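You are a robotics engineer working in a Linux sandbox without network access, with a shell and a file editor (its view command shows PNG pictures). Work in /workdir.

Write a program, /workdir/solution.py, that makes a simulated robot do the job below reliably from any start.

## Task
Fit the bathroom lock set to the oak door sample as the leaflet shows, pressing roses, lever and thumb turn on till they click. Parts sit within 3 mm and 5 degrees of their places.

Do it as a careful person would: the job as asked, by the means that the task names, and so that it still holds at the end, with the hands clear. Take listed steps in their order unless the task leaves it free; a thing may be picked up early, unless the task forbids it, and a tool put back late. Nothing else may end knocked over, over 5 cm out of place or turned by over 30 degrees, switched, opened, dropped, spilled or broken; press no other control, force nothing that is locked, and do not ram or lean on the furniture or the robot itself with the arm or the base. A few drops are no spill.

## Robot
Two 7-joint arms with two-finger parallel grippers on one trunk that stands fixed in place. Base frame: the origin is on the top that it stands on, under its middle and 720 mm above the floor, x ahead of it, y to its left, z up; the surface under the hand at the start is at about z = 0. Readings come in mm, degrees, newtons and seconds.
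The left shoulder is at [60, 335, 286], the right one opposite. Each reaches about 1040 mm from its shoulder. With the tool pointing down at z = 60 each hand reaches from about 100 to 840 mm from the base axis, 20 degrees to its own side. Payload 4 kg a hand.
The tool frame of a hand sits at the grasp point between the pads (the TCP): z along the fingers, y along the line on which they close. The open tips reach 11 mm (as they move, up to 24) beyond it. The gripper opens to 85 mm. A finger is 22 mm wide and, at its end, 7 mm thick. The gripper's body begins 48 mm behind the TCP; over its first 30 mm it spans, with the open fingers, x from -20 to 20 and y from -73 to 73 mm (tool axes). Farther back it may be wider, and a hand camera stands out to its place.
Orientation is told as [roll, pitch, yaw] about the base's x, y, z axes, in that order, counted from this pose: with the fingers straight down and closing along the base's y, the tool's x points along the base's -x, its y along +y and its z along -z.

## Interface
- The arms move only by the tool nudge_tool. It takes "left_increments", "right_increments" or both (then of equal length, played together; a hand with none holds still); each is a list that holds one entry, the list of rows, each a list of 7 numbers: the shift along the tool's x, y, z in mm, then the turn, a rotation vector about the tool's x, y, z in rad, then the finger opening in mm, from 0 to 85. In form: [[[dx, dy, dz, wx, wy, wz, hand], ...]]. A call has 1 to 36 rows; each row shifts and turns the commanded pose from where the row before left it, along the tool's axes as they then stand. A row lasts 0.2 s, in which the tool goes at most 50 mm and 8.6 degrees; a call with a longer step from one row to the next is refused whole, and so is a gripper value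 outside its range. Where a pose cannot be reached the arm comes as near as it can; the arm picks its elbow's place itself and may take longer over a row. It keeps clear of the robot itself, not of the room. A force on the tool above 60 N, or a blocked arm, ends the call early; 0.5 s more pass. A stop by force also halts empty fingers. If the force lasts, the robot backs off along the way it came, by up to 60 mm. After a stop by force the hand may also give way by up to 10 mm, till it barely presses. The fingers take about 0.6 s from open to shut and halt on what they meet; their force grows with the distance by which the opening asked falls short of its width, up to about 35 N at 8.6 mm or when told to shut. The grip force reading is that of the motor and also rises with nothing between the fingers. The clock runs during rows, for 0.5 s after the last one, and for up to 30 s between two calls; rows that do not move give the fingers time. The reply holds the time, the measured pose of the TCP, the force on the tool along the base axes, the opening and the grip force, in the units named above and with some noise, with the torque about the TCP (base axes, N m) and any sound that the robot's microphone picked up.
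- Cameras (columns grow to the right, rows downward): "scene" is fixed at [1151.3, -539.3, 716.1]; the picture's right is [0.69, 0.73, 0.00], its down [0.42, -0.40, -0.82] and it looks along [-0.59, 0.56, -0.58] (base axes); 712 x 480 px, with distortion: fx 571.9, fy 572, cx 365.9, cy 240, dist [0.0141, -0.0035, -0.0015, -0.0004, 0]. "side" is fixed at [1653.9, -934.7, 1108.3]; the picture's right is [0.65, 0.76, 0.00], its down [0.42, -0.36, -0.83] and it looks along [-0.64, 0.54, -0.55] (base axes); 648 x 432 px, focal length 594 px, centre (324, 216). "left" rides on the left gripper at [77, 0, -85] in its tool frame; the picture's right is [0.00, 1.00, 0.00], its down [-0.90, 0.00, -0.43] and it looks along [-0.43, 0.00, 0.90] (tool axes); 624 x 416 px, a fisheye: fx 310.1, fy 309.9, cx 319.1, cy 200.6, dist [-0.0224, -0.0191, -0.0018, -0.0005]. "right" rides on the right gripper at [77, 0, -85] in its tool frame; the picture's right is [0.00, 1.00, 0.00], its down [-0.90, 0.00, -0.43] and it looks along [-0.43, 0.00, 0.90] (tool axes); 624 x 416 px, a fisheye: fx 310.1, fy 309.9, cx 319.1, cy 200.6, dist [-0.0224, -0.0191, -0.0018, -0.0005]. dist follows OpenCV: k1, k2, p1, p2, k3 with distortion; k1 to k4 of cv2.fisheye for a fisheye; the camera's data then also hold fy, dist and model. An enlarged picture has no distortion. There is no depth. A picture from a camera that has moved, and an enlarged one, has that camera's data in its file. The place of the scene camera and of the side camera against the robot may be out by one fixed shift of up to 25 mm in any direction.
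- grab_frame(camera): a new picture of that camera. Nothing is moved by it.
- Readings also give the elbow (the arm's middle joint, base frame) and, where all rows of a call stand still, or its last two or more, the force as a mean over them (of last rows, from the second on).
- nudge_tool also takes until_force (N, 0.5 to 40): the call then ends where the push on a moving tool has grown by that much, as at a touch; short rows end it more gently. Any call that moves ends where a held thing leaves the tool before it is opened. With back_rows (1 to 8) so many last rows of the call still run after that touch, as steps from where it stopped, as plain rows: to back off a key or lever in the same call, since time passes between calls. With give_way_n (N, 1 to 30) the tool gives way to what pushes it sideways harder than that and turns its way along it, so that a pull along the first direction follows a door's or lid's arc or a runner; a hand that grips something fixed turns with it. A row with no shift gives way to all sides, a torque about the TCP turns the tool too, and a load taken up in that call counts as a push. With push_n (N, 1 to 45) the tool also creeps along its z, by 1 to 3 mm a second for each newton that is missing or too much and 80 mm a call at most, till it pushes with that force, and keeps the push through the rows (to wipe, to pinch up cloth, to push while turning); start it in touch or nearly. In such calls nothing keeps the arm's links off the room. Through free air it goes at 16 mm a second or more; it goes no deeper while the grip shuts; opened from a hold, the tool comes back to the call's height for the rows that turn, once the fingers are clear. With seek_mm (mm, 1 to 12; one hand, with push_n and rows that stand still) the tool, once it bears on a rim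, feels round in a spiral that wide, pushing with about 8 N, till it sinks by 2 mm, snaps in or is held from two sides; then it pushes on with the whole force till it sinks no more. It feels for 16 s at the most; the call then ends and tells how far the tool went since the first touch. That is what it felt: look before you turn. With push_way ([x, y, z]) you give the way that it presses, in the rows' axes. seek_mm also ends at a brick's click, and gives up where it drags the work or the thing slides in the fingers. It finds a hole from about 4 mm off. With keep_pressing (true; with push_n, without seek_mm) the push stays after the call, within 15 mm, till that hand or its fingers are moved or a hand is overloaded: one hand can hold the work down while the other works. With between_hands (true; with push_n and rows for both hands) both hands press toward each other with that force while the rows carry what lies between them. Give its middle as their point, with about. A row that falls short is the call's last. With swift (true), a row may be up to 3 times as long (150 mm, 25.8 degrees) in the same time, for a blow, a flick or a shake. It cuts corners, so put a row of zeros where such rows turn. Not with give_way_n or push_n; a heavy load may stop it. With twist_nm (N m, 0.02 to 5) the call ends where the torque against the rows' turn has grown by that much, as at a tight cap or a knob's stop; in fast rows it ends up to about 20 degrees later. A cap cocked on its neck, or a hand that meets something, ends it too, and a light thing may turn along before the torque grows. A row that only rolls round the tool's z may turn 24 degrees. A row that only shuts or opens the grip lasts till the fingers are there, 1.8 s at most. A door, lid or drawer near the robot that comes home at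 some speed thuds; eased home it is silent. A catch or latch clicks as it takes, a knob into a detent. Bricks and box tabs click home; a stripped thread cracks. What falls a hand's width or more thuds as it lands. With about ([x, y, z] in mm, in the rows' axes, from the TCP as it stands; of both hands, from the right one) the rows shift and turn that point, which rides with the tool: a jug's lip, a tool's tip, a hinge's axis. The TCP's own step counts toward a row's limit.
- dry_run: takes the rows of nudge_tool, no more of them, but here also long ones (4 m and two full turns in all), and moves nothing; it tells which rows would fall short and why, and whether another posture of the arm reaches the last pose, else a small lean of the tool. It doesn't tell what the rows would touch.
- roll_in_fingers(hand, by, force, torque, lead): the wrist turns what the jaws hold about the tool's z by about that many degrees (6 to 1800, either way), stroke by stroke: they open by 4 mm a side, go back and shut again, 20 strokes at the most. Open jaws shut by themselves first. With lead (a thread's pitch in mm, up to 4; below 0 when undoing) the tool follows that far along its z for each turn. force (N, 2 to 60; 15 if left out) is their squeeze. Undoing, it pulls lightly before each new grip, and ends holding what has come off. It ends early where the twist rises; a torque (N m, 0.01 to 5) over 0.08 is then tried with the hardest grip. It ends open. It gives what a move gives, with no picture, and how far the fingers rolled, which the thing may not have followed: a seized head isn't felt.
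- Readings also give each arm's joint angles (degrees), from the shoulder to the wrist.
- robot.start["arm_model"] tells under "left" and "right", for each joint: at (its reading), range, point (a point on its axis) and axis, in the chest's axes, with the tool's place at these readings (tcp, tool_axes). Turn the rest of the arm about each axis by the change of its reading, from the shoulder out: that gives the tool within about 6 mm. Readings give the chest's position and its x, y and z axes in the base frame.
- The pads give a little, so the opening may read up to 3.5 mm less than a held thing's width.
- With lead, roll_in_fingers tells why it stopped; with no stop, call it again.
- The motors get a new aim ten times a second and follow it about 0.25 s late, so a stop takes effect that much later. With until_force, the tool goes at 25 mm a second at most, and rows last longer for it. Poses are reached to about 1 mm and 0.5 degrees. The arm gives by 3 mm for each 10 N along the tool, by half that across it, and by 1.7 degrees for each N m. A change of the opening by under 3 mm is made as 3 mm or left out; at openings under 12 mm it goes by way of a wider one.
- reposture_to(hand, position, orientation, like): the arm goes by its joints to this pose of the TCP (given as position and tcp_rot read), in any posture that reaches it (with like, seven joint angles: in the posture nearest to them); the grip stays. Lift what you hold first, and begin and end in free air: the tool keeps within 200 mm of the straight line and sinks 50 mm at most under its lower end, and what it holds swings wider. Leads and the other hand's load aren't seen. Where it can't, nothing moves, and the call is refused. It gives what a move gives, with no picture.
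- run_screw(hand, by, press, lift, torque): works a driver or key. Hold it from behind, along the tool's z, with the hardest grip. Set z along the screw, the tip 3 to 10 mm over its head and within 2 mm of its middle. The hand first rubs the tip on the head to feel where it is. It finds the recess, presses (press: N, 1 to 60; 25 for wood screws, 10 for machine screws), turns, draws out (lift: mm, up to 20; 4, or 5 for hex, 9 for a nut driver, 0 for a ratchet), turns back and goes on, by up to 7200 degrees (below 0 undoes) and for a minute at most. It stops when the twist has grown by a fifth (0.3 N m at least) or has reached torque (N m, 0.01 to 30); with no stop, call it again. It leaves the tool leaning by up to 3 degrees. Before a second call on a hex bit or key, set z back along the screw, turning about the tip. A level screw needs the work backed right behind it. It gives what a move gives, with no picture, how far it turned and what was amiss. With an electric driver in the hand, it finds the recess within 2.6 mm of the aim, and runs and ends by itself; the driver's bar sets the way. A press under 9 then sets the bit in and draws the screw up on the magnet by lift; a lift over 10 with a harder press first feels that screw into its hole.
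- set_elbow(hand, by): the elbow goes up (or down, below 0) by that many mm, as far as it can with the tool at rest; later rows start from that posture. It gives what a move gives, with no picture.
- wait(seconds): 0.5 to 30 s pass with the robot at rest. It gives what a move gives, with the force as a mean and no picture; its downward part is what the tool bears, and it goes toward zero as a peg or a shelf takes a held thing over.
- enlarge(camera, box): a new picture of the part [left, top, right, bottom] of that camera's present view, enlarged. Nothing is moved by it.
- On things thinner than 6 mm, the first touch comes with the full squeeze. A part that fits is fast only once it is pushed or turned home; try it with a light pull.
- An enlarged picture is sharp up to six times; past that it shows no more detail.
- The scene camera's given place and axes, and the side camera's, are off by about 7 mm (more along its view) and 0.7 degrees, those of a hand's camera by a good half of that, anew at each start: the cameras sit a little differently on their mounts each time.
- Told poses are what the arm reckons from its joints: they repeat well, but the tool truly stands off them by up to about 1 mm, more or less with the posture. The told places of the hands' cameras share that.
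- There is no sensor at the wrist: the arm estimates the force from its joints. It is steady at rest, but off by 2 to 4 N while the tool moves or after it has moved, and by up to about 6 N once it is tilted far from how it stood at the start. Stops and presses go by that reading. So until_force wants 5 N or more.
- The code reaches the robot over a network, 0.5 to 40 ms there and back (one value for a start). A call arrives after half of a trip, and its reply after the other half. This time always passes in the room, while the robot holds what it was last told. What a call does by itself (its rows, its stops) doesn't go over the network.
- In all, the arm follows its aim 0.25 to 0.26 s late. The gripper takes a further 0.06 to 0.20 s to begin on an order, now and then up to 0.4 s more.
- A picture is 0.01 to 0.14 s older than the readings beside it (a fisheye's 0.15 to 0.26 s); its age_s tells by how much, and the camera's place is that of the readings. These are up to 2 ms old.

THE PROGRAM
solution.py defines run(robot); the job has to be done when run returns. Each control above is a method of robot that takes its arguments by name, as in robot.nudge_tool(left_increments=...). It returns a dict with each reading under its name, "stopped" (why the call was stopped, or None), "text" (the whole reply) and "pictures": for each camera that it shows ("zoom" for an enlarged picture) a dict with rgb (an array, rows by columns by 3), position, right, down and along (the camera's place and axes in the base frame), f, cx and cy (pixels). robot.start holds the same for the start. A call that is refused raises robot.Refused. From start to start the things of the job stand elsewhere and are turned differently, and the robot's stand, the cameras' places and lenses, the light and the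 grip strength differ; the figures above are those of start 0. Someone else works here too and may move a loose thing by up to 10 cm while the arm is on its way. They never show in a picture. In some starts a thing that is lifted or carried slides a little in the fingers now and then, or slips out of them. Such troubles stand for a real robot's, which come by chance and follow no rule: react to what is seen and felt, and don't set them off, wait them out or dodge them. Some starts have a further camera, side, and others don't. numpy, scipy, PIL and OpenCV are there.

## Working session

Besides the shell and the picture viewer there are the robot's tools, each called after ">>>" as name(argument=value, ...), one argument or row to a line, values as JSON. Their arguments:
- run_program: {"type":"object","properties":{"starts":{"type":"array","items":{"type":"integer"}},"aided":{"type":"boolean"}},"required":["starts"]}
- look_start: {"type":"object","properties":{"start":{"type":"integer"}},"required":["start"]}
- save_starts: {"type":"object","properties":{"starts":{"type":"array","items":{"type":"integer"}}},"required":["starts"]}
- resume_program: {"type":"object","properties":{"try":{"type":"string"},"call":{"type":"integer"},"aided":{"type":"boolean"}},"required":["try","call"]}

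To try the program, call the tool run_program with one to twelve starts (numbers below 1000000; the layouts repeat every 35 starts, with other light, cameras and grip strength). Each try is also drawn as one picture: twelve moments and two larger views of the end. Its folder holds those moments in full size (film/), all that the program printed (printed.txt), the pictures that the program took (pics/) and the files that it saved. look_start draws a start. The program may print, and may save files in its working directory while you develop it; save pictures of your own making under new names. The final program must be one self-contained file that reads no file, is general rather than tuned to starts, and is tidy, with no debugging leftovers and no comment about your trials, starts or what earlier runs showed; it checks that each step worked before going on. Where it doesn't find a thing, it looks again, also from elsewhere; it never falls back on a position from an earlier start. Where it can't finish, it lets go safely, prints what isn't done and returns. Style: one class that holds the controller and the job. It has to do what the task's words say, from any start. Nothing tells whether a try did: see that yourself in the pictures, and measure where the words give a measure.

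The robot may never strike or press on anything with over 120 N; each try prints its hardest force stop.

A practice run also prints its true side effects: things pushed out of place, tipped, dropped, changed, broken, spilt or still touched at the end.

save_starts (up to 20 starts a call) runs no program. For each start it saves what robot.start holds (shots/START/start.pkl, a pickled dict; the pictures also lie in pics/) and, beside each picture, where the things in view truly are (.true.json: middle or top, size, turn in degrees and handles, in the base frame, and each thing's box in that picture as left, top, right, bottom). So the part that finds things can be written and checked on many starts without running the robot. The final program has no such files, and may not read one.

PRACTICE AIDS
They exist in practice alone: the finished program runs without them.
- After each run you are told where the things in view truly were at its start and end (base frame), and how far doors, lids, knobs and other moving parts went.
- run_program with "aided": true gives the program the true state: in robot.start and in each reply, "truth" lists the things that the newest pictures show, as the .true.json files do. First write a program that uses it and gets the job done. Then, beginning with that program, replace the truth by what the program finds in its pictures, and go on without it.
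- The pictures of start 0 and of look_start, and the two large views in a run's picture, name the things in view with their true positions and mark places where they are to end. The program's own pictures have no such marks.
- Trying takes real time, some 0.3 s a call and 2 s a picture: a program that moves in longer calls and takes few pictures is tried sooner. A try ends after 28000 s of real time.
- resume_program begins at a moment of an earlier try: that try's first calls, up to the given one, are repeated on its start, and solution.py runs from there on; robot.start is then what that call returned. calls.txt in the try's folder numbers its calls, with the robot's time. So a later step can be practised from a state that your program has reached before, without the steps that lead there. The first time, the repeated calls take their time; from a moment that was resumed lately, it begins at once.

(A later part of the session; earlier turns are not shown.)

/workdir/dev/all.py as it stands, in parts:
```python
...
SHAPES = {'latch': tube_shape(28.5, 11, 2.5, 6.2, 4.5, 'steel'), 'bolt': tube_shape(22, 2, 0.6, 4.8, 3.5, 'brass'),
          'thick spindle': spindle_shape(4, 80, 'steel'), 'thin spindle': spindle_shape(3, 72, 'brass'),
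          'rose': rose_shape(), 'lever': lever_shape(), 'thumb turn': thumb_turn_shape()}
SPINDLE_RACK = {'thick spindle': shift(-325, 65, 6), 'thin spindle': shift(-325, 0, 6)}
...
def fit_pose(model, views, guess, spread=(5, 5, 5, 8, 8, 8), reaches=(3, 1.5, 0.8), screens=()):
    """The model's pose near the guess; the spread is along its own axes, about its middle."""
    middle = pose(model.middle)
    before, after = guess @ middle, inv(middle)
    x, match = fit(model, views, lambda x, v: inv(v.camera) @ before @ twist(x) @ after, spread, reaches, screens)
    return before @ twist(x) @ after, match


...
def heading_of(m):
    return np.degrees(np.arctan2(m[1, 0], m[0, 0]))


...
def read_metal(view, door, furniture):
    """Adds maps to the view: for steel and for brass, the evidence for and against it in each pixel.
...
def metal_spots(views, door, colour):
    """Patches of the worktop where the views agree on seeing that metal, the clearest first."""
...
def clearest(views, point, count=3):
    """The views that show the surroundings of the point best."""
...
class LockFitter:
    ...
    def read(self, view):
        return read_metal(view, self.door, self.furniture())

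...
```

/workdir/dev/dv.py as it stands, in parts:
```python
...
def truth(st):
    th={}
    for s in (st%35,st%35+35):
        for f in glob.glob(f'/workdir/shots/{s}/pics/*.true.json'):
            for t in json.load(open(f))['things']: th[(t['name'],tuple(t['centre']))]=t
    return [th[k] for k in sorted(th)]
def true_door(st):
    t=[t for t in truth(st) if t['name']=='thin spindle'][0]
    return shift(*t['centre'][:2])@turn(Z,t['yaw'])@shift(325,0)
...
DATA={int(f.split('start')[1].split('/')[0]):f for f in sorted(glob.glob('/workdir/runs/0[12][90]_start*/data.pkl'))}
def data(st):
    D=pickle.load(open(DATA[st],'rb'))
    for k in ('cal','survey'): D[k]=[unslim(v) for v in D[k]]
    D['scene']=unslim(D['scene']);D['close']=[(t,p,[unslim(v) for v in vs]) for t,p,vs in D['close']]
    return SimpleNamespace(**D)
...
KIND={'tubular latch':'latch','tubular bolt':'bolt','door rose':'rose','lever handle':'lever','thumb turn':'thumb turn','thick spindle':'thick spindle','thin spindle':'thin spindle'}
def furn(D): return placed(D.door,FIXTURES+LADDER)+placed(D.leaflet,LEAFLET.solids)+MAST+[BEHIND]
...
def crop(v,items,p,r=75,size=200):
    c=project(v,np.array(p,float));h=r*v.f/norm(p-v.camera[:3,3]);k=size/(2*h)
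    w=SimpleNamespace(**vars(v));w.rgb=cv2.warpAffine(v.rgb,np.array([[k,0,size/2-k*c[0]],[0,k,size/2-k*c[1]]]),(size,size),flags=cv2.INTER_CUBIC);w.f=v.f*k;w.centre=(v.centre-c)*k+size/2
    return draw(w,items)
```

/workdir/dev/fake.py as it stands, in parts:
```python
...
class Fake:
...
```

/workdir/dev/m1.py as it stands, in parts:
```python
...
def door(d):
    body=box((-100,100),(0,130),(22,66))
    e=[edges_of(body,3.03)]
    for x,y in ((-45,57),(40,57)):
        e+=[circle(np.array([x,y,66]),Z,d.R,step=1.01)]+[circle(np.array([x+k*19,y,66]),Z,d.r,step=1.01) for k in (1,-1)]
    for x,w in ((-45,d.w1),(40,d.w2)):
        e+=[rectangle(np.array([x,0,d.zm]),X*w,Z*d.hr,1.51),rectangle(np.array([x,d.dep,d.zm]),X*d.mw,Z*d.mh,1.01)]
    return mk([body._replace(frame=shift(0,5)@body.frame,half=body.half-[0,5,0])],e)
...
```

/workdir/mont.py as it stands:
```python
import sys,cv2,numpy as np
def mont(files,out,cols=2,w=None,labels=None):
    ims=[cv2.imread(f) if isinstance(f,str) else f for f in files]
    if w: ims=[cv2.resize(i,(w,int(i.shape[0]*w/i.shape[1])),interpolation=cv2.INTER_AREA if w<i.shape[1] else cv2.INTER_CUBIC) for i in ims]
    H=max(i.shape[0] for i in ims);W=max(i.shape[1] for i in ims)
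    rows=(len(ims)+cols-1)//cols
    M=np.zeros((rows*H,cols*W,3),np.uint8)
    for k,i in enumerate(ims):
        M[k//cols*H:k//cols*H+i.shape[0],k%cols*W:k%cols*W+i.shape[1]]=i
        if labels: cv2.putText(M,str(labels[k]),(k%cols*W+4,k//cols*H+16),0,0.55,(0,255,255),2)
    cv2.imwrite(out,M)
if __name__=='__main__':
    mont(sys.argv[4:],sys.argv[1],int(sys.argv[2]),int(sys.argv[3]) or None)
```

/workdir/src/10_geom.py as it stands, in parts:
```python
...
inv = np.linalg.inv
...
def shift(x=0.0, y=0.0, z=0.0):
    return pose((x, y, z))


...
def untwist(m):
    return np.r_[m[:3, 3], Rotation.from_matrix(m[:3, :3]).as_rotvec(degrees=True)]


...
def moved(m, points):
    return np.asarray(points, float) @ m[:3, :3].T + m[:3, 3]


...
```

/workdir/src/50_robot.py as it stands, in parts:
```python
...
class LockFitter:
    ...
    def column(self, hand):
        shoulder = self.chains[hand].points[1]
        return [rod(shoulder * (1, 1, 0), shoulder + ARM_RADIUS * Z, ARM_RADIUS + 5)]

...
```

```bash
cd /workdir; cat src/80_job.py; cat dev/dv.py dev/fake.py dev/sub.py dev/collect.py dev/t5.py
```

```text
    # ------------------------------------------------------------ fitting a held part

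    def click(self):
        return 'snap' in self.sounds

    def align(self, hand, name):
        """Brings the part before its seat, by what the hand's camera sees of both. Gives the seat as seen."""
        model, load = shape_of(name), self.loads[hand]
        seat = self.door @ SEATS[name]
        for _ in range(4):
            self.move(hand, seat @ pose(-(model.depth + HOVER) * model.way) @ inv(load.pose), step=25)
            before = self.load_pose(hand)
            mouth = moved(seat, model.nose - model.depth * model.way)
            view = self.photo(hand, (mouth + self.tool(hand)[:3, 3]) / 2, 85)
            self.check_load(hand, [view])
            view.screens += placed(self.load_pose(hand), model.solids)
            seat = self.sight_seat(name, view)
            hover = seat @ pose(-(model.depth + HOVER) * model.way)
            if max(apart(before, hover)[0] / 4, apart(before, hover)[1] / 3) < 1:
                return seat
        raise Setback('it does not stay in line with its seat')

    def sight_seat(self, name, view):
        """The seat by the door, and the parts on it, in this view."""
        roses = [n for n in self.fitted if n.endswith('rose')]
        sample_with_roses = SimpleNamespace(
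            solids=DOOR.solids + [s for n in self.fitted for s in placed(SEATS[n], shape_of(n).solids)],
            edges=np.concatenate([DOOR.edges] + [SHAPES['rose'].edges + np.r_[SEATS[n][:3, 3], [0] * 10] for n in roses]),
            middle=SEATS[name][:3, 3])
        door, match = fit_pose(sample_with_roses, [view], self.door, (1, 1, 0.7, 0.15, 0.15, 0.3), (3, 1.5, 0.8, 0.6))
        return (door if match > 0.2 else self.door) @ SEATS[name]

    def seek(self, hand, way):
        """Lets the tool feel its way in from a rim."""
        self.call('nudge_tool', **{hand + '_increments': [[[0.0] * 6 + [float(self.openings[hand])]] * 3]},
                  push_n=9, seek_mm=4, push_way=(way @ self.tool(hand)[:3, :3]).tolist())
        self.aims[hand] = self.tool(hand)

    def slide_in(self, hand, goal, way, play):
        """Moves along the way to the goal, feeling past rims. Tells how far it stays short."""
        def left():
            return (goal - self.tool(hand))[:3, 3] @ way

        for _ in range(3):
            line = pose((left() + play / 2) * way) @ self.aims[hand]
            if not self.feel(hand, line, TOUCH) or left() < play or self.click():
                break
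            before = left()
            self.seek(hand, way)
            if left() < play or left() > before - 1.5 or self.click():
                break
        return left()

    def press(self, hand, way, forces):
        """Presses ever harder until there is a click."""
        for force in forces:
            if not self.click():
                self.feel(hand, pose((0.4 * force + 5) * way) @ self.aims[hand], force, 1.5)

    def insert(self, hand, q, symmetry):
        load = self.loads[hand]
        name, model = load.name, shape_of(load.name)
        load.pose = load.pose @ symmetry
        way = self.door[:3, :3] @ model.way
        self.rest(OTHER[hand])
        self.travel(hand, q, shift(z=STANDOFF) @ self.door @ SEATS[name] @ pose(-(model.depth + HOVER) * model.way) @ inv(load.pose))
        self.check_load(hand)
        seat = self.align(hand, name)
        grip = inv(load.pose)
        short = self.let_go_at(name, grip, load.width)
        self.sounds.clear()
        try:
            self.move(hand, seat @ pose(-(model.depth + 4) * model.way) @ grip, step=25)
            left = self.slide_in(hand, seat @ pose(-short * model.way) @ grip, way, 3.0 if name in CLICKING else 1.5)
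            if left > 3.5 and not self.click():
                raise Setback(f'it stops {left:.0f} mm short')
        except Setback:
            self.withdraw(hand, -((self.load_pose(hand) - seat)[:3, 3] @ way + model.depth + HOVER) * way)
            self.withdraw(hand, STANDOFF * Z)
            raise
        if name in CLICKING:
            self.press(hand, way, (12, 20, 28))
            self.clicked[name] = self.click()
        self.let_go(hand)
        self.withdraw(hand, STANDOFF * Z)
        self.push(hand, name)

    # ------------------------------------------------------------ pushing a part home with the fingertips

    def offset(self, name):
        """How far the part is short of its seat, how far beside the way there, and how far turned."""
        model, found = shape_of(name), []
        for symmetry in model.symmetries:
            off = untwist(inv(self.door @ SEATS[name]) @ self.parts[name] @ symmetry)
            off[5] *= not name.endswith('rose')
            short = -off[:3] @ model.way
            found.append((short, norm(off[:3] + short * model.way), norm(off[3:])))
        return min(found, key=lambda entry: entry[2])

    def started(self, name):
        """Whether the part is so far in that a push takes it home."""
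        short, beside, turned = self.offset(name)
        return short < (48 if name in TUBES else 4) and beside < 4.5 and turned < 12

    def push(self, hand, name):
        if name in SPINDLE_RACK or self.clicked.get(name):
            return
        model, seat = shape_of(name), self.door @ SEATS[name]
        way, short = self.door[:3, :3] @ model.way, self.offset(name)[0]
        gap, tips, forces = model.pushed
        ends = np.array([seat @ frame(tips, -Z, k * X) @ shift(z=-tip_reach(max(gap, 2))) for k in (1, -1)])
        befores = pose(-(short + 8) * way) @ ends
        aboves = shift(z=STANDOFF) @ befores
        q, cost = self.ways_in(hand, aboves, befores, ends)
        best = cost.argmin()
        if not np.isfinite(cost[best]):
            raise Setback('the hand cannot get behind it')
        self.travel(hand, q[best], aboves[best])
        self.jaws(hand, gap)
        self.sounds.clear()
        try:
            self.move(hand, shift(z=28) @ befores[best])
            if self.feel(hand, befores[best], TOUCH):
                raise Setback('the fingers met something before it')
            self.feel(hand, pose(4 * way) @ ends[best], TOUCH)
            self.press(hand, way, forces)
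            self.clicked[name] = self.click()
        finally:
            self.withdraw(hand, -8 * way)
            self.withdraw(hand, STANDOFF * Z)
        self.parts[name] = seat

    # ------------------------------------------------------------ the job

    def holder(self, name):
        return next((hand for hand, load in self.loads.items() if load and load.name == name), None)

    def fetch(self, name):
        self.locate(name)
        if self.started(name):
            return
        plan = self.plan_pick(name)
        if plan is None:
            return self.make_room(name, moved(self.parts[name], shape_of(name).middle))
        self.pick(name, plan)

    def make_room(self, name, point):
        """Moves away the loose part nearest to the point."""
        others = {n: distance(placed(m, shape_of(n).solids), point) for n, m in self.parts.items() if n not in (name, *self.fitted)}
        nearest = min(others, key=others.get, default=None)
        if nearest is None or others[nearest] > 90:
            raise Setback('the fingers cannot get at it')
        self.locate(nearest)
        plan = self.plan_pick(nearest, to_fit=False)
        if plan is None:
            raise Setback(f'the {nearest} is in the way')
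        self.pick(nearest, plan)
        self.put_down(plan.hand)

    def bring(self, hand):
        """Takes a held part one step on: to its seat if the grip suits, or else into a better grip."""
        load = self.loads[hand]
        model = shape_of(load.name)
        grips = np.array([inv(load.pose @ symmetry) for symmetry in model.symmetries])
        suits = np.array([suits_fitting(load.name, grip) for grip in grips])
        if suits.any() and load.name.endswith('rose') and not load.turned:
            return self.find_lugs(hand)
        if suits.any():
            q, cost = self.seatings(hand, load.name, grips, load.width)
            cost = np.where(suits, cost + 0.5 * (np.arange(len(cost)) > 0), np.inf)
            if np.isfinite(cost.min()):
                return self.insert(hand, q[cost.argmin()], model.symmetries[cost.argmin()])
        options = takeovers(load.name, grips[0], load.width)[:8]
        if options:
            later = self.seatings(OTHER[hand], load.name, np.array([g.pose for _, _, g in options]), options[0][2].width)[1]
            options = [(cost + more, s, g) for (cost, s, g), more in zip(options, later) if np.isfinite(more)]
        if options:
            return self.hand_over(hand, options)
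        self.put_down(hand)

    def recover(self):
        """After a setback: forgets what has left the fingers, and takes both hands out of the way."""
        for hand, load in self.loads.items():
            if load and self.gap(hand) < 2:
                self.loads[hand] = None
                self.parts.pop(load.name, None)
        for hand in sorted(HANDS, key=lambda h: self.loads[h] is not None):
            if not self.loads[hand]:
                self.rest(hand)

    def fit_part(self, name):
        setbacks = 0
        for _ in range(24):
            try:
                if self.holder(name):
                    self.bring(self.holder(name))
                elif name not in self.parts:
                    self.examine(name) or self.survey(name)
                elif not self.started(name):
                    self.fetch(name)
                elif self.examine(name) and self.seated(name):
                    return self.fitted.append(name)
                elif name in self.parts and self.started(name):
                    self.clicked[name] = False
                    self.push(self.nearest_hand(self.parts[name][:3, 3]), name)
            except Setback as setback:
                print(f'{name}: {setback}')
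                setbacks += 1
                if setbacks > 7:
                    break
                self.recover()
        raise Setback(f'the {name} could not be fitted')

    def seated(self, name):
        short, beside, turned = self.offset(name)
        return abs(short) < 1.6 and beside < 2.6 and turned < (8 if name in SPINDLE_RACK else 4.5) and (
            name not in CLICKING or self.clicked.get(name, False))

    def work(self):
        try:
            self.get_bearings()
            for name in SEATS:
                self.fit_part(name)
        except Setback as setback:
            print(setback)
        for hand in HANDS:
            try:
                if self.loads[hand]:
                    self.put_down(hand)
                if self.door is not None:
                    self.rest(hand)
            except Setback as setback:
                print(setback)
        undone = [name for name in SEATS if name not in self.fitted]
        print('Not fitted: ' + ', '.join(undone) if undone else 'The lock set is fitted.')


def run(robot):
    LockFitter(robot).work()
import json,glob,sys,time,pickle,os
sys.path.insert(0,'/workdir')
exec(compile(''.join(open(_f).read() for _f in sorted(glob.glob('/workdir/src/*.py'))),'/workdir/dev/all.py','exec'));open('/workdir/dev/all.py','w').write(''.join(open(_f).read() for _f in sorted(glob.glob('/workdir/src/*.py'))))
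from mont import mont
np.set_printoptions(suppress=True,precision=2,linewidth=200)
def load(f,fix=np.eye(4)):
    c=json.load(open(f.replace('.png','.json')));c['rgb']=cv2.imread(f)[...,::-1].copy()
    v=as_view(c,told_camera(c)@fix);v.name=f;return v
def draw(v,items,scale=1,crop=False):
    im=cv2.resize(v.rgb[...,::-1].copy(),None,fx=scale,fy=scale,interpolation=cv2.INTER_CUBIC)
    for model,M,*col in items:
        tc=inv(v.camera)@M
        p,t,_=visible_edges(model,inv(tc)[:3,3],placed(inv(M),v.screens))
        for u in pixels(v,moved(tc,p)):
            if np.abs(u).max()<3000: cv2.circle(im,tuple((((u+.5)*scale-.5)*16).astype(int)),14,col[0] if col else (0,255,0),-1,cv2.LINE_AA,4)
    return im
def mk(solids,edges,**k):
    return SimpleNamespace(solids=solids,edges=np.concatenate(edges),middle=np.zeros(3),**k)
def dimfit(make,d0,views,place,spread,reaches=(3,1.5,1,.8,.6),dsig=1.5):
    "make(dims)->model; alternates edge search with a joint solve for dims and x"
    names=list(d0);d=np.array([d0[n] for n in names],float);x=np.zeros(len(spread));nx=len(x);nd=len(d)
    sl=np.zeros(2*len(views))
    for reach in reaches:
      for rep in range(2):
        model=make(SimpleNamespace(**dict(zip(names,d))))
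        P=lambda x,sl,k: shift(*sl[2*k:2*k+2])@place(x,views[k])
        prior=np.r_[spread,[dsig]*nd,[v.slack for v in views for _ in 'xy']]**-2.0
        N=np.diag(prior);g=prior*np.r_[x,d-np.array(list(d0.values())),sl];sc=[]
        alts=[]
        for j in range(nd):
            dd=d.copy();dd[j]+=1e-4;alts.append(make(SimpleNamespace(**dict(zip(names,dd)))).edges)
        for k,v in enumerate(views):
            m=P(x,sl,k);e=find_edges(model,v,m,reach)
            if e is None: continue
            rows=(e.planes[:,:,None]*np.c_[e.points,np.ones(len(e.points))][:,None]).reshape(-1,12)
            misses=(rows@m[:3].ravel())[:,None]+e.offsets;soft=max(reach*(.5,.3)[rep],.9*e.pixel)
            votes=e.strength/(1+(misses/soft)**2)**2;b=votes.argmax(1);i=np.arange(len(b));miss,vote=misses[i,b],votes[i,b]
            J=np.zeros((len(b),len(prior)))
            for j in range(nx): J[:,j]=rows@(P(x+1e-3*np.eye(nx)[j],sl,k)-m)[:3].ravel()/1e-3
            E=model.edges[e.index];side=(e.points-E[:,:3])/np.maximum(E[:,12:],1e-9)
            for j in range(nd):
                if len(alts[j])!=len(model.edges): continue
                D=(alts[j][e.index]-E)/1e-4;J[:,nx+j]=(e.planes*((D[:,:3]+side*D[:,12:])@m[:3,:3].T)).sum(1)
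            J[:,nx+nd+2*k:nx+nd+2*k+2]=e.planes[:,:2]
            W=J.T*vote/(1.5*soft)**2;N+=W@J;g+=W@miss;sc.append(vote.mean())
        s=np.linalg.solve(N,g);x-=s[:nx];d-=s[nx:nx+nd];sl-=s[nx+nd:]
    sd=np.sqrt(np.diag(inv(N)))
    print('x',x,'match',np.round(sc,2),'slack',sl)
    print('  '.join('%s=%.2f(%.2f)'%(n,a,b) for n,a,b in zip(names,d,sd[nx:])))
    return x,make(SimpleNamespace(**dict(zip(names,d)))),[P(x,sl,k) for k in range(len(views))]
def truth(st):
    th={}
    for s in (st%35,st%35+35):
        for f in glob.glob(f'/workdir/shots/{s}/pics/*.true.json'):
            for t in json.load(open(f))['things']: th[(t['name'],tuple(t['centre']))]=t
    return [th[k] for k in sorted(th)]
def true_door(st):
    t=[t for t in truth(st) if t['name']=='thin spindle'][0]
    return shift(*t['centre'][:2])@turn(Z,t['yaw'])@shift(325,0)
def unslim(d):
    v=SimpleNamespace(**d);v.rgb=cv2.imdecode(d['rgb'],1);v.blurs={};v.screens=[Solid(*s) for s in d['screens']];return v
DATA={int(f.split('start')[1].split('/')[0]):f for f in sorted(glob.glob('/workdir/runs/0[12][90]_start*/data.pkl'))}
def data(st):
    D=pickle.load(open(DATA[st],'rb'))
    for k in ('cal','survey'): D[k]=[unslim(v) for v in D[k]]
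    D['scene']=unslim(D['scene']);D['close']=[(t,p,[unslim(v) for v in vs]) for t,p,vs in D['close']]
    return SimpleNamespace(**D)
bgr=lambda v:v.rgb[...,::-1].copy()
KIND={'tubular latch':'latch','tubular bolt':'bolt','door rose':'rose','lever handle':'lever','thumb turn':'thumb turn','thick spindle':'thick spindle','thin spindle':'thin spindle'}
def furn(D): return placed(D.door,FIXTURES+LADDER)+placed(D.leaflet,LEAFLET.solids)+MAST+[BEHIND]
def err(t,m):
    sh=SHAPES[KIND[t['name']]];e=moved(m,sh.middle)-t['centre'];tilt=np.degrees(np.arccos(np.clip(m[2,2],-1,1)))
    return e,tilt-t['tilt'],(heading_of(m)-t['yaw']+90)%180-90
def crop(v,items,p,r=75,size=200):
    c=project(v,np.array(p,float));h=r*v.f/norm(p-v.camera[:3,3]);k=size/(2*h)
    w=SimpleNamespace(**vars(v));w.rgb=cv2.warpAffine(v.rgb,np.array([[k,0,size/2-k*c[0]],[0,k,size/2-k*c[1]]]),(size,size),flags=cv2.INTER_CUBIC);w.f=v.f*k;w.centre=(v.centre-c)*k+size/2
    return draw(w,items)
# kinematic stand-in for the robot: checks planning code without pictures
class Fake:
    class Refused(Exception): pass
    def __init__(s,st):
        s.start=pickle.load(open(f'/workdir/shots/{st%35}/start.pkl','rb'));s.r={k:v for k,v in s.start.items() if k!='pictures'}
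        s.ch={h:arm_chain(s.start['arm_model'][h],s.start['chest position']) for h in HANDS};s.n=0;s.worst=1e9
    def put(s,h,q,M):
        s.r=dict(s.r);s.r[h+'_joint angles']=list(q);s.r[h+'_position']=M[:3,3].tolist();s.r[h+'_tcp_rot']=euler_angles(M@DOWN);s.r['stopped']=None;return s.r
    def reposture_to(s,hand,position,orientation,like):
        M=pose(position,Rotation.from_euler('xyz',orientation,degrees=True).as_matrix())@DOWN
        dt=np.abs(np.array(like)-s.r[hand+'_joint angles']).max()/20+.8;s.n+=1
        r=s.put(hand,like,M);r['t']+=dt;return r
    def wait(s,seconds): s.r=dict(s.r,t=s.r['t']+seconds+.5);return s.r
    def nudge_tool(s,**k):
        h=[h for h in HANDS if h+'_increments' in k][0];rows=k[h+'_increments'][0];assert len(rows)<=36
        M=pose(s.r[h+'_position'],Rotation.from_euler('xyz',s.r[h+'_tcp_rot'],degrees=True).as_matrix())@DOWN;q=np.array([s.r[h+'_joint angles']])
        for r in rows:
            assert norm(r[:3])<=50 and norm(r[3:6])<=.15
            M=M@twist(np.r_[r[:3],np.degrees(r[3:6])]);q,ok=inverse(s.ch[h],M[None],q,4,False)
            if not ok[0]: print('   !! row out of reach',q)
        r=s.put(h,q[0],M);r[h+'_finger_gap']=rows[-1][6];r['t']+=.2*len(rows)+.5;return r
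def sub(f,a,b):
    s=open(f).read();assert s.count(a)==1,(f,a,s.count(a));open(f,'w').write(s.replace(a,b))
def cut(f,a,b,new):
    "replace from marker a up to (not including) marker b"
    s=open(f).read();i=s.index(a);j=s.index(b,i) if b else len(s);open(f,'w').write(s[:i]+new+s[j:])

import pickle,time
def slim(v):
    return dict(rgb=cv2.imencode('.png',v.rgb)[1],**{k:x for k,x in vars(v).items() if k not in('rgb','blurs','screens')},screens=[tuple(s) for s in v.screens])
def run(robot):
    np.set_printoptions(suppress=True,precision=2,linewidth=200)
    truth=robot.start['truth']
    print([t['name'] for t in truth])
    s=LockFitter(robot);D={}
    def note(*a): print('t=%.0f cpu=%.0f'%(s.now['t'],time.process_time()),*a)
    try:
        views=[s.find_door()];note('door',s.door[:3,3],heading_of(s.door));s.margin=30
        note('cal',s.calibrate('right',views),s.door[:3,3],untwist(s.fixes['right']))
        s.margin=20;s.parts={n:s.door@m for n,m in SPINDLE_RACK.items()}
        s.rest('right')
        note('cal',s.calibrate('left',views),s.door[:3,3],heading_of(s.door),untwist(s.fixes['left']),untwist(s.fixes['right']))
        s.rest('left')
        D.update(door=s.door,fixes=s.fixes,cal=[slim(v) for v in views],truth=truth)
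        sv=s.photo('scene',moved(s.door,(80,60,40)),560)
        x,m=fit(STATION,[sv],lambda x,v:inv(v.camera@twist(x))@s.door,[18,18,18,.7,.7,.7],(40,25,12,6,3,2));note('scene',x,m)
        D['scene0']=slim(sv)
        s.fixes['scene']=twist(x);sv.camera=sv.camera@twist(x)
        s.leaflet,m=find_leaflet([sv],s.door);note('leaflet',(inv(s.door)@s.leaflet)[:3,3],m);D['leaflet']=s.leaflet;D['scene']=slim(sv)
        things={}
        for t in list(truth)+list(s.now.get('truth',[]))+list(robot.grab_frame(camera='scene')['truth'])+list(robot.grab_frame(camera='side')['truth'] if 'side' in s.cameras else []): things[t['name'],tuple(t['centre'])]=t
        D['truth']=list(things.values());D['survey']=[];D['close']=[]
        spots=[moved(s.door,p) for p in ((-280,-90,10),(-260,160,10),(20,190,10),(20,-130,10),(310,-110,10),(330,70,10))]
        near=lambda p:'left' if p[1]>60+0.25*(p[0]-200) else 'right'
        for h in HANDS:
            s.rest(OTHER[h])
            for p in spots:
                if near(p)==h: D['survey'].append(slim(s.look(h,p,230,(380,430),(0,15,30,42))));note('survey',h,p)
            for t in D['truth']:
                p=np.array(t['centre'])
                if near(p)!=h or any(w in t['name'] for w in('leaflet','ladder','thin')): continue
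                own=[];p=p+s.random.normal(0,[10,10,0])
                for leans in ((0,15,30,45),(30,45)): own.append(s.look(h,p,90,(230,280),leans,earlier=own))
                z=s.photo('scene',p,90)
                D['close'].append((t,p,[slim(v) for v in own+[z] if v]));note('close',h,t['name'])
    finally:
        pickle.dump(D,open('data.pkl','wb'))
exec(open('/workdir/dev/dv.py').read());exec(open('dev/fake.py').read())
rnd=np.random.default_rng(0)
for st in map(int,sys.argv[1:]):
    D=data(st);F=furn(D);t0=time.time();s=LockFitter(Fake(st))
    for v in D.survey: v.screens+=s.column(v.name)
    V=[read_metal(v,D.door,F) for v in D.survey+[D.scene]]
    known={n:D.door@m for n,m in SPINDLE_RACK.items()}
    P=identify([n for n in SEATS if n not in known],known,V,D.door,F,rnd,False);out='';t1=time.time();Q={}
    for n,m in P.items():
        sh=shape_of(n);c=moved(m,sh.middle);t=min((t for t in D.truth if t['name'] in KIND and SHAPES[KIND[t['name']]] is sh),key=lambda t:norm(c-t['centre']))
        vs=min(D.close,key=lambda x:norm(x[1]-c))[2][:2]
        for v in vs: v.screens=v.screens+s.column(v.name)
        s.door,s.leaflet,s.parts=D.door,D.leaflet,{n:m};s.close_views=lambda *a:[s.read(v) for v in vs]
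        try: s.locate(n);Q[n]=s.parts[n]
        except Setback as e: out+=' LOST'
        out+=' %s %.0f/%.1f(%.2f)'%(n[:7],norm(c-t['centre']),norm(err(t,Q.get(n,m))[0]),settle(sh,vs,Q.get(n,m),F)[0])
    print(st,len(P),out,'%.0fs %.0fs'%(t1-t0,time.time()-t1));pickle.dump((D.door,D.leaflet,Q),open(f'dev/lay{st}.pkl','wb'))
```

View /workdir/start0/pics/000_scene.png

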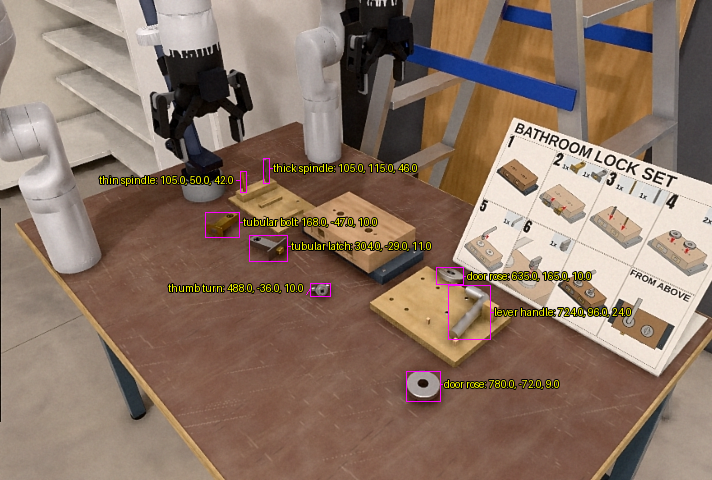

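```bash
cd /workdir; cat > dev/tt.py <<'EOF'
exec(open('/workdir/dev/dv.py').read())
for st in range(35):
    D=true_door(st);o=''
    for t in truth(st):
        if t['name'] in KIND and 'spindle' not in t['name']:
            p=moved(inv(D),t['centre']);o+=' %s(%d,%d,%d y%d t%d)'%(KIND[t['name']][:3],*p,(t['yaw']-heading_of(D)+180)%360-180,t['tilt'])
    print(st,np.round(D[:2,3]).astype(int),round(heading_of(D)),o)
EOF
python3 dev/tt.py
```

```text
0 [430  50] 0  ros(205,115,10 y-174 t23) ros(350,-122,9 y76 t0) lev(294,46,24 y8 t93) thu(58,-86,10 y153 t112) bol(-262,-97,10 y21 t4) lat(-126,-79,11 y103 t4)
1 [480  50] 0  ros(60,-110,9 y18 t0) ros(195,70,14 y0 t0) lev(323,-52,23 y-89 t94) thu(203,-92,10 y-45 t112) bol(-255,-171,10 y-108 t4) lat(-63,-138,11 y147 t4)
2 [480  50] 0  ros(61,-27,9 y-160 t0) ros(103,-212,9 y-67 t0) lev(421,-8,10 y73 t93) thu(137,-107,10 y-161 t112) bol(-169,46,20 y94 t12) lat(-189,-199,11 y27 t4)
3 [430  50] 0  ros(12,161,9 y151 t0) ros(33,-150,9 y89 t0) lev(396,75,18 y-76 t93) thu(209,55,24 y116 t112) bol(-195,102,13 y0 t9) lat(-312,-87,11 y87 t4)
4 [480  50] 0  ros(195,-15,14 y0 t0) ros(238,-163,9 y-101 t0) lev(353,-18,21 y-11 t106) thu(209,53,24 y-70 t112) bol(-64,-96,10 y7 t4) lat(71,-77,11 y128 t4)
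5 [250 120] -90  ros(47,-148,9 y135 t0) ros(392,16,9 y146 t0) lev(-34,-17,12 y95 t18) thu(118,154,10 y125 t112) bol(-271,121,13 y-17 t9) lat(-149,153,11 y-160 t4)
6 [430  50] 0  ros(-66,160,9 y-20 t0) ros(207,-178,9 y2 t0) lev(241,-6,24 y-106 t93) thu(65,-95,10 y-21 t112) bol(-160,96,14 y16 t8) lat(-179,-91,11 y-48 t4)
7 [480  50] 0  ros(-57,-167,9 y-140 t0) ros(14,-62,9 y-103 t0) lev(369,92,17 y59 t120) thu(209,-116,10 y-87 t112) bol(-313,121,13 y-82 t10) lat(-177,12,22 y105 t8)
8 [480  50] 0  ros(20,-86,9 y81 t0) ros(200,-188,9 y110 t0) lev(367,11,14 y-12 t109) thu(183,-4,24 y-160 t112) bol(-198,236,10 y93 t4) lat(-123,-104,11 y-92 t4)
9 [480  50] 0  ros(107,-101,9 y-122 t0) ros(122,-198,9 y157 t0) lev(318,70,17 y88 t68) thu(198,51,24 y139 t112) bol(25,-73,10 y-171 t4) lat(-372,-104,11 y31 t4)
10 [480  50] 0  ros(-44,-86,9 y-46 t0) ros(173,-161,9 y174 t0) lev(349,-142,10 y-78 t93) thu(259,46,24 y118 t112) bol(-182,161,10 y92 t4) lat(71,-114,11 y-75 t4)
11 [480  50] 0  ros(128,-18,9 y106 t21) ros(194,-143,9 y143 t0) lev(332,83,24 y87 t93) thu(376,-33,10 y45 t112) bol(-54,167,10 y62 t4) lat(-46,-98,11 y153 t4)
12 [480  50] 0  ros(99,-72,9 y108 t0) ros(309,-78,9 y120 t0) lev(208,66,24 y-160 t93) thu(-63,-55,10 y30 t112) bol(7,-93,10 y-155 t4) lat(-154,-171,11 y23 t4)
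13 [480  50] 0  ros(52,-107,9 y-18 t0) ros(138,-109,9 y100 t0) lev(315,70,17 y89 t68) thu(165,25,24 y-90 t112) bol(-203,215,10 y-4 t4) lat(-213,-230,11 y-69 t4)
14 [480  50] 0  ros(-6,157,9 y12 t0) ros(27,-76,9 y46 t0) lev(274,80,24 y100 t93) thu(247,-86,10 y-132 t112) bol(-415,89,10 y-28 t4) lat(-95,-169,11 y-85 t4)
15 [480  50] 0  ros(-82,-75,9 y-141 t0) ros(239,-84,9 y-106 t0) lev(333,-31,17 y11 t68) thu(70,-77,10 y-95 t112) bol(-154,143,10 y2 t4) lat(-133,-214,11 y119 t4)
16 [480  50] 0  ros(31,-66,9 y-156 t0) ros(67,-185,9 y-50 t0) lev(349,33,24 y98 t93) thu(230,119,13 y72 t80) bol(-320,241,10 y-163 t4) lat(-240,-160,11 y-110 t4)
17 [530  50] 0  ros(47,-67,9 y-108 t0) ros(277,-105,9 y-82 t0) lev(272,53,24 y56 t93) thu(151,-100,10 y71 t112) bol(-284,168,10 y119 t4) lat(-163,-177,11 y-46 t4)
18 [480  50] 0  ros(35,-163,9 y114 t0) ros(366,-41,10 y79 t23) lev(421,53,11 y70 t97) thu(214,62,24 y65 t112) bol(-219,-13,16 y36 t10) lat(-75,190,11 y97 t4)
19 [480  50] 0  ros(-19,-53,9 y89 t0) ros(80,-109,9 y-145 t0) lev(165,22,24 y-61 t93) thu(334,12,24 y109 t112) bol(-168,-101,10 y119 t4) lat(-169,131,13 y42 t9)
20 [430  50] 0  ros(-123,-110,9 y-97 t0) ros(195,70,14 y0 t0) lev(15,-108,10 y-123 t93) thu(415,18,10 y-175 t112) bol(-222,-40,13 y95 t9) lat(-178,49,22 y122 t8)
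21 [480  50] 0  ros(53,-191,9 y-11 t0) ros(150,1,12 y-90 t19) lev(309,-18,24 y128 t92) thu(203,78,24 y159 t112) bol(-226,120,13 y147 t1) lat(-36,-120,11 y175 t4)
22 [304 -92] -45  ros(35,-63,9 y-1 t0) ros(49,204,9 y31 t0) lev(412,60,10 y138 t93) thu(282,20,24 y-35 t112) bol(-88,-100,10 y143 t4) lat(-317,216,11 y51 t4)
23 [480  50] 0  ros(12,-156,9 y-136 t0) ros(404,-69,9 y115 t0) lev(306,166,23 y90 t152) thu(17,-28,10 y-88 t112) bol(-219,159,10 y-126 t4) lat(-74,227,11 y29 t4)
24 [480  50] 0  ros(-14,160,9 y-152 t0) ros(58,-55,9 y102 t0) lev(402,-55,10 y161 t93) thu(144,101,13 y-180 t84) bol(-298,151,10 y-87 t4) lat(-248,-62,13 y8 t1)
25 [480  50] 0  ros(171,-186,9 y81 t0) ros(416,-6,9 y-8 t0) lev(258,112,20 y90 t136) thu(284,4,24 y-15 t112) bol(-254,108,13 y60 t9) lat(-248,212,11 y-37 t4)
26 [480  50] 0  ros(-50,-110,9 y26 t0) ros(95,164,9 y63 t0) lev(110,-57,24 y-97 t165) thu(274,-79,10 y-87 t112) bol(-29,163,10 y-71 t4) lat(-375,163,11 y-111 t4)
27 [480  50] 0  ros(30,-58,9 y176 t0) ros(52,159,9 y-18 t0) lev(264,67,24 y105 t93) thu(245,-97,10 y13 t112) bol(-59,-70,10 y112 t4) lat(-46,-217,11 y-139 t4)
28 [480  50] 0  ros(-30,-47,9 y-74 t0) ros(265,-172,9 y68 t0) lev(-1,-46,10 y163 t93) thu(356,117,13 y89 t87) bol(-276,-105,10 y39 t4) lat(-163,-117,11 y-154 t4)
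29 [480  50] 0  ros(50,-86,9 y-3 t0) ros(442,8,9 y116 t0) lev(265,61,24 y-26 t90) thu(205,37,24 y48 t112) bol(-48,-40,10 y14 t4) lat(-236,73,17 y55 t4)
30 [480  50] 0  ros(73,-80,9 y-114 t0) ros(80,-160,9 y-11 t0) lev(314,74,24 y117 t93) thu(201,61,24 y-46 t112) bol(-107,-77,10 y46 t4) lat(-193,81,17 y70 t4)
31 [480  50] 0  ros(177,-177,9 y58 t0) ros(330,-73,11 y86 t7) lev(366,52,24 y58 t90) thu(253,27,24 y-122 t112) bol(-194,75,18 y126 t22) lat(28,-139,11 y-133 t4)
32 [430  50] 0  ros(60,-115,9 y-56 t0) ros(99,167,9 y65 t0) lev(358,0,18 y-78 t80) thu(283,-79,10 y3 t112) bol(-100,-189,10 y-99 t4) lat(-150,223,11 y-177 t4)
33 [480  50] 0  ros(42,-41,9 y-78 t0) ros(105,-164,9 y-37 t0) lev(372,35,24 y169 t165) thu(211,92,24 y8 t112) bol(-53,-122,10 y149 t4) lat(-366,-103,11 y-138 t4)
34 [480  50] 0  ros(-26,-62,9 y32 t0) ros(67,-60,9 y-139 t0) lev(456,108,13 y26 t105) thu(245,-49,19 y-87 t90) bol(-197,-155,10 y150 t4) lat(-272,146,11 y132 t4)
```

```bash
cd /workdir; cat > dev/t6.py <<'EOF'
exec(open('/workdir/dev/dv.py').read());exec(open('dev/fake.py').read())
ims=[]
for st in sorted(DATA):
    D=data(st);F=furn(D);s=LockFitter(Fake(st));o=''
    t,p,vs=[c for c in D.close if 'thick' in c[0]['name']][0];vs=vs[:2]
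    for v in vs: v.screens=v.screens+s.column(v.name)
    for n,r in SPINDLE_RACK.items():
        sh=SHAPES[n];t=[t for t in D.truth if t['name']==n][0]
        m,match=fit_pose(sh,vs,D.door@r,(1,1,1,1,1,3),(2.5,1.2,.7),F)
        fake=[fit_pose(sh,vs,D.door@r@shift(*d),(1,1,1,1,1,3),(2.5,1.2,.7),F)[1] for d in ((0,-25),(0,-15),(0,14),(14,0),(-14,0))]
        o+=' | %s %s m=%.2f fake=%.2f'%(n[:5],np.round(untwist(inv(D.door@r)@m),1),match,max(fake))
        if n=='thick spindle': ims+=[crop(v,[(sh,m)],moved(m,sh.middle),60,180) for v in vs]
    print(st,o)
cv2.imwrite('v/a.png',np.vstack([np.hstack((ims+[0*ims[0]]*6)[i:i+7]) for i in range(0,28,7)]))
EOF
python3 dev/t6.py
```

```text
0  | thick [-0.7 -1.  -0.5 -0.4  0.2  3.1] m=0.31 fake=0.14 | thin  [-0.4 -0.5 -0.3 -0.  -0.1  2.4] m=0.35 fake=0.10
2  | thick [-0.6 -0.  -0.4 -0.2  0.   5.8] m=0.39 fake=0.22 | thin  [-0.3  0.1 -0.4 -0.5 -0.   2.3] m=0.35 fake=0.25
3  | thick [-0.5 -0.2  0.6 -0.2  0.3  3.1] m=0.30 fake=0.13 | thin  [ 0.5  0.3  0.8 -0.2 -0.5 -3.3] m=0.28 fake=0.16
5  | thick [ 0.1 -0.3 -0.4 -1.2  0.5  0.3] m=0.30 fake=0.17 | thin  [ 1.4  1.  -0.1 -0.  -0.4 -2.1] m=0.39 fake=0.19
8  | thick [ 0.7  1.5 -0.2  0.5 -0.1 -3.2] m=0.37 fake=0.20 | thin  [ 0.9  0.  -0.1 -0.7 -0.   1.7] m=0.33 fake=0.27
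11  | thick [-0.3  0.5 -0.2  0.5  0.  -3.2] m=0.42 fake=0.22 | thin  [-0.1 -0.5 -0.1 -0.2 -0.   1.3] m=0.39 fake=0.23
12  | thick [ 0.2 -0.7 -0.3 -0.1 -0.1  1.1] m=0.41 fake=0.15 | thin  [-0.5 -0.5 -0.6 -0.1  0.1 -5.8] m=0.45 fake=0.28
14  | thick [-0.8 -0.4  0.  -0.3  0.2  5.4] m=0.33 fake=0.16 | thin  [-0.2 -0.2 -0.3  0.1 -0.3  2. ] m=0.37 fake=0.17
19  | thick [-0.4  0.9 -0.3  0.3 -0.   0.1] m=0.36 fake=0.13 | thin  [ 0.1  0.1 -0.  -0.1 -0.4 -2.7] m=0.37 fake=0.10
22  | thick [ 0.4  0.5 -1.1 -0.1  0.   1.1] m=0.34 fake=0.13 | thin  [-0.7  1.  -0.9  0.1  1.3 -2.5] m=0.25 fake=0.15
24  | thick [ 0.4  0.4 -0.5  0.  -0.1 -0.5] m=0.44 fake=0.17 | thin  [ 0.4  0.3 -0.4 -0.1 -0.1  2.8] m=0.32 fake=0.08
26  | thick [ 0.   0.5 -0.4 -0.1  0.3 -1.8] m=0.29 fake=0.12 | thin  [ 0.3  1.6 -0.5  0.7 -0.1 -1. ] m=0.40 fake=0.20
30  | thick [-0.4  1.1 -0.3  0.1  0.2  2.1] m=0.39 fake=0.16 | thin  [ 0.6  0.9 -0.1  0.   0.  -2.2] m=0.44 fake=0.15
```

View /workdir/v/a.png

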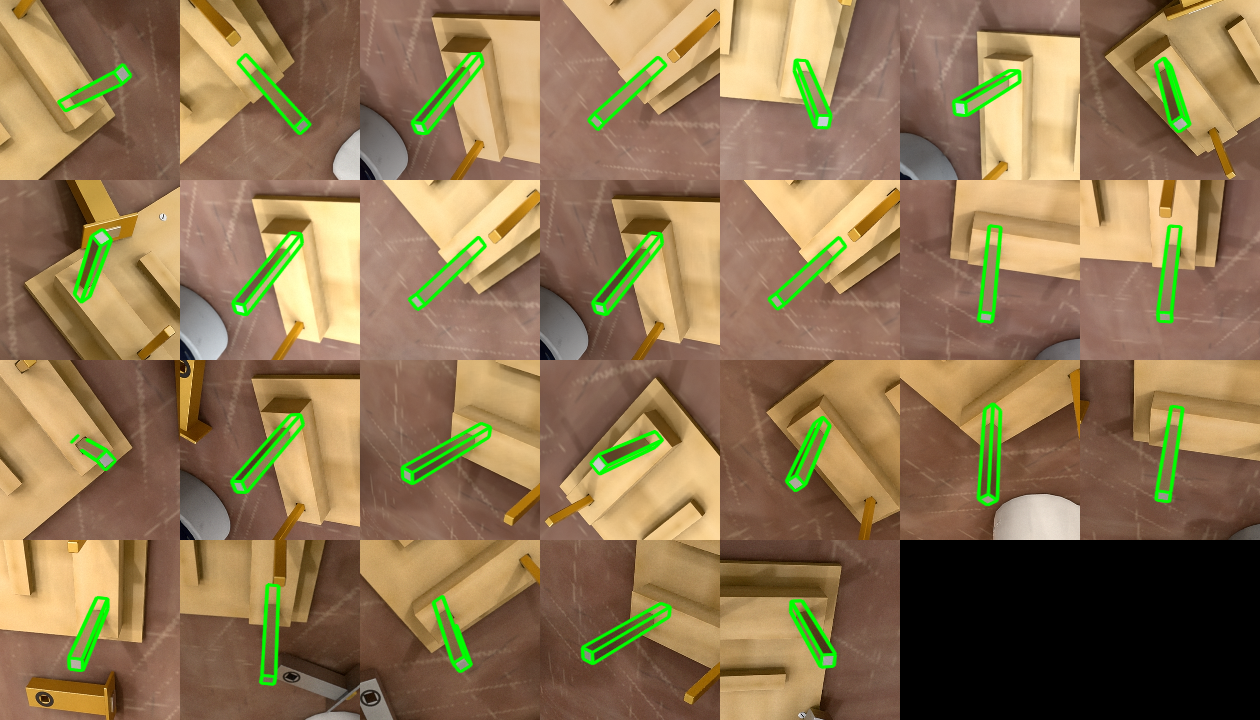

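```bash
cd /workdir; cat > dev/t7.py <<'EOF'
exec(open('/workdir/dev/dv.py').read());exec(open('dev/fake.py').read())
rnd=np.random.default_rng(0);ims=[]
for st,nm,pd in ((5,'lever',(-34,-17,12)),(14,'rose',(-6,157,9))):
    D=data(st);F=furn(D);s=LockFitter(Fake(st));p=moved(D.door,pd)
    for v in D.survey: v.screens+=s.column(v.name)
    V=[read_metal(v,D.door,F) for v in D.survey+[D.scene]]
    for patch in metal_spots(V,D.door,'steel'):
        print(st,len(patch),moved(inv(D.door),patch.mean(0)).round(),len(SHAPES[nm].points)/18,len(clearest(V,patch.mean(0)+15*Z)))
    ims.append(np.hstack([crop(v,[],p,110,180) for v in V]))
    ims.append(np.hstack([crop(SimpleNamespace(**{**vars(v),'rgb':np.uint8(255*np.dstack([v.metal['steel'][...,0],v.metal['steel'][...,0],v.metal['steel'].sum(2)*.5]))}),[],p,110,180) for v in V]))
cv2.imwrite('v/a.png',np.vstack(ims))
EOF
python3 dev/t7.py
```

```text
5 369 [  49. -146.   -1.] 80.05555555555556 2
5 556 [ 452. -327.   -1.] 80.05555555555556 1
5 273 [392.  17.  -1.] 80.05555555555556 2
5 264 [-149.  156.   -1.] 80.05555555555556 3
5 279 [-39. -24.  -1.] 80.05555555555556 3
5 151 [123. 152.  -1.] 80.05555555555556 2
5 103 [-34.   7.  65.] 80.05555555555556 3
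5 83 [-236. -158.   -1.] 80.05555555555556 0
5 41 [ 407. -220.   -1.] 80.05555555555556 1
5 14 [ 418. -247.   -1.] 80.05555555555556 1
14 502 [268.  93.   0.] 37.666666666666664 3
14 326 [ 28. -78.   0.] 37.666666666666664 2
14 292 [ -93. -168.   -0.] 37.666666666666664 3
14 230 [ -8. 159.   0.] 37.666666666666664 3
14 127 [245. -90.   0.] 37.666666666666664 3
14 142 [ 77. 180.   0.] 37.666666666666664 2
14 131 [-363.  248.    0.] 37.666666666666664 2
14 124 [-442.  243.    0.] 37.666666666666664 2
14 58 [-387. -338.   -0.] 37.666666666666664 2
14 32 [-447. -338.   -0.] 37.666666666666664 0
14 14 [119.  23.   0.] 37.666666666666664 3
14 9 [ 52. 123.  66.] 37.666666666666664 2
```

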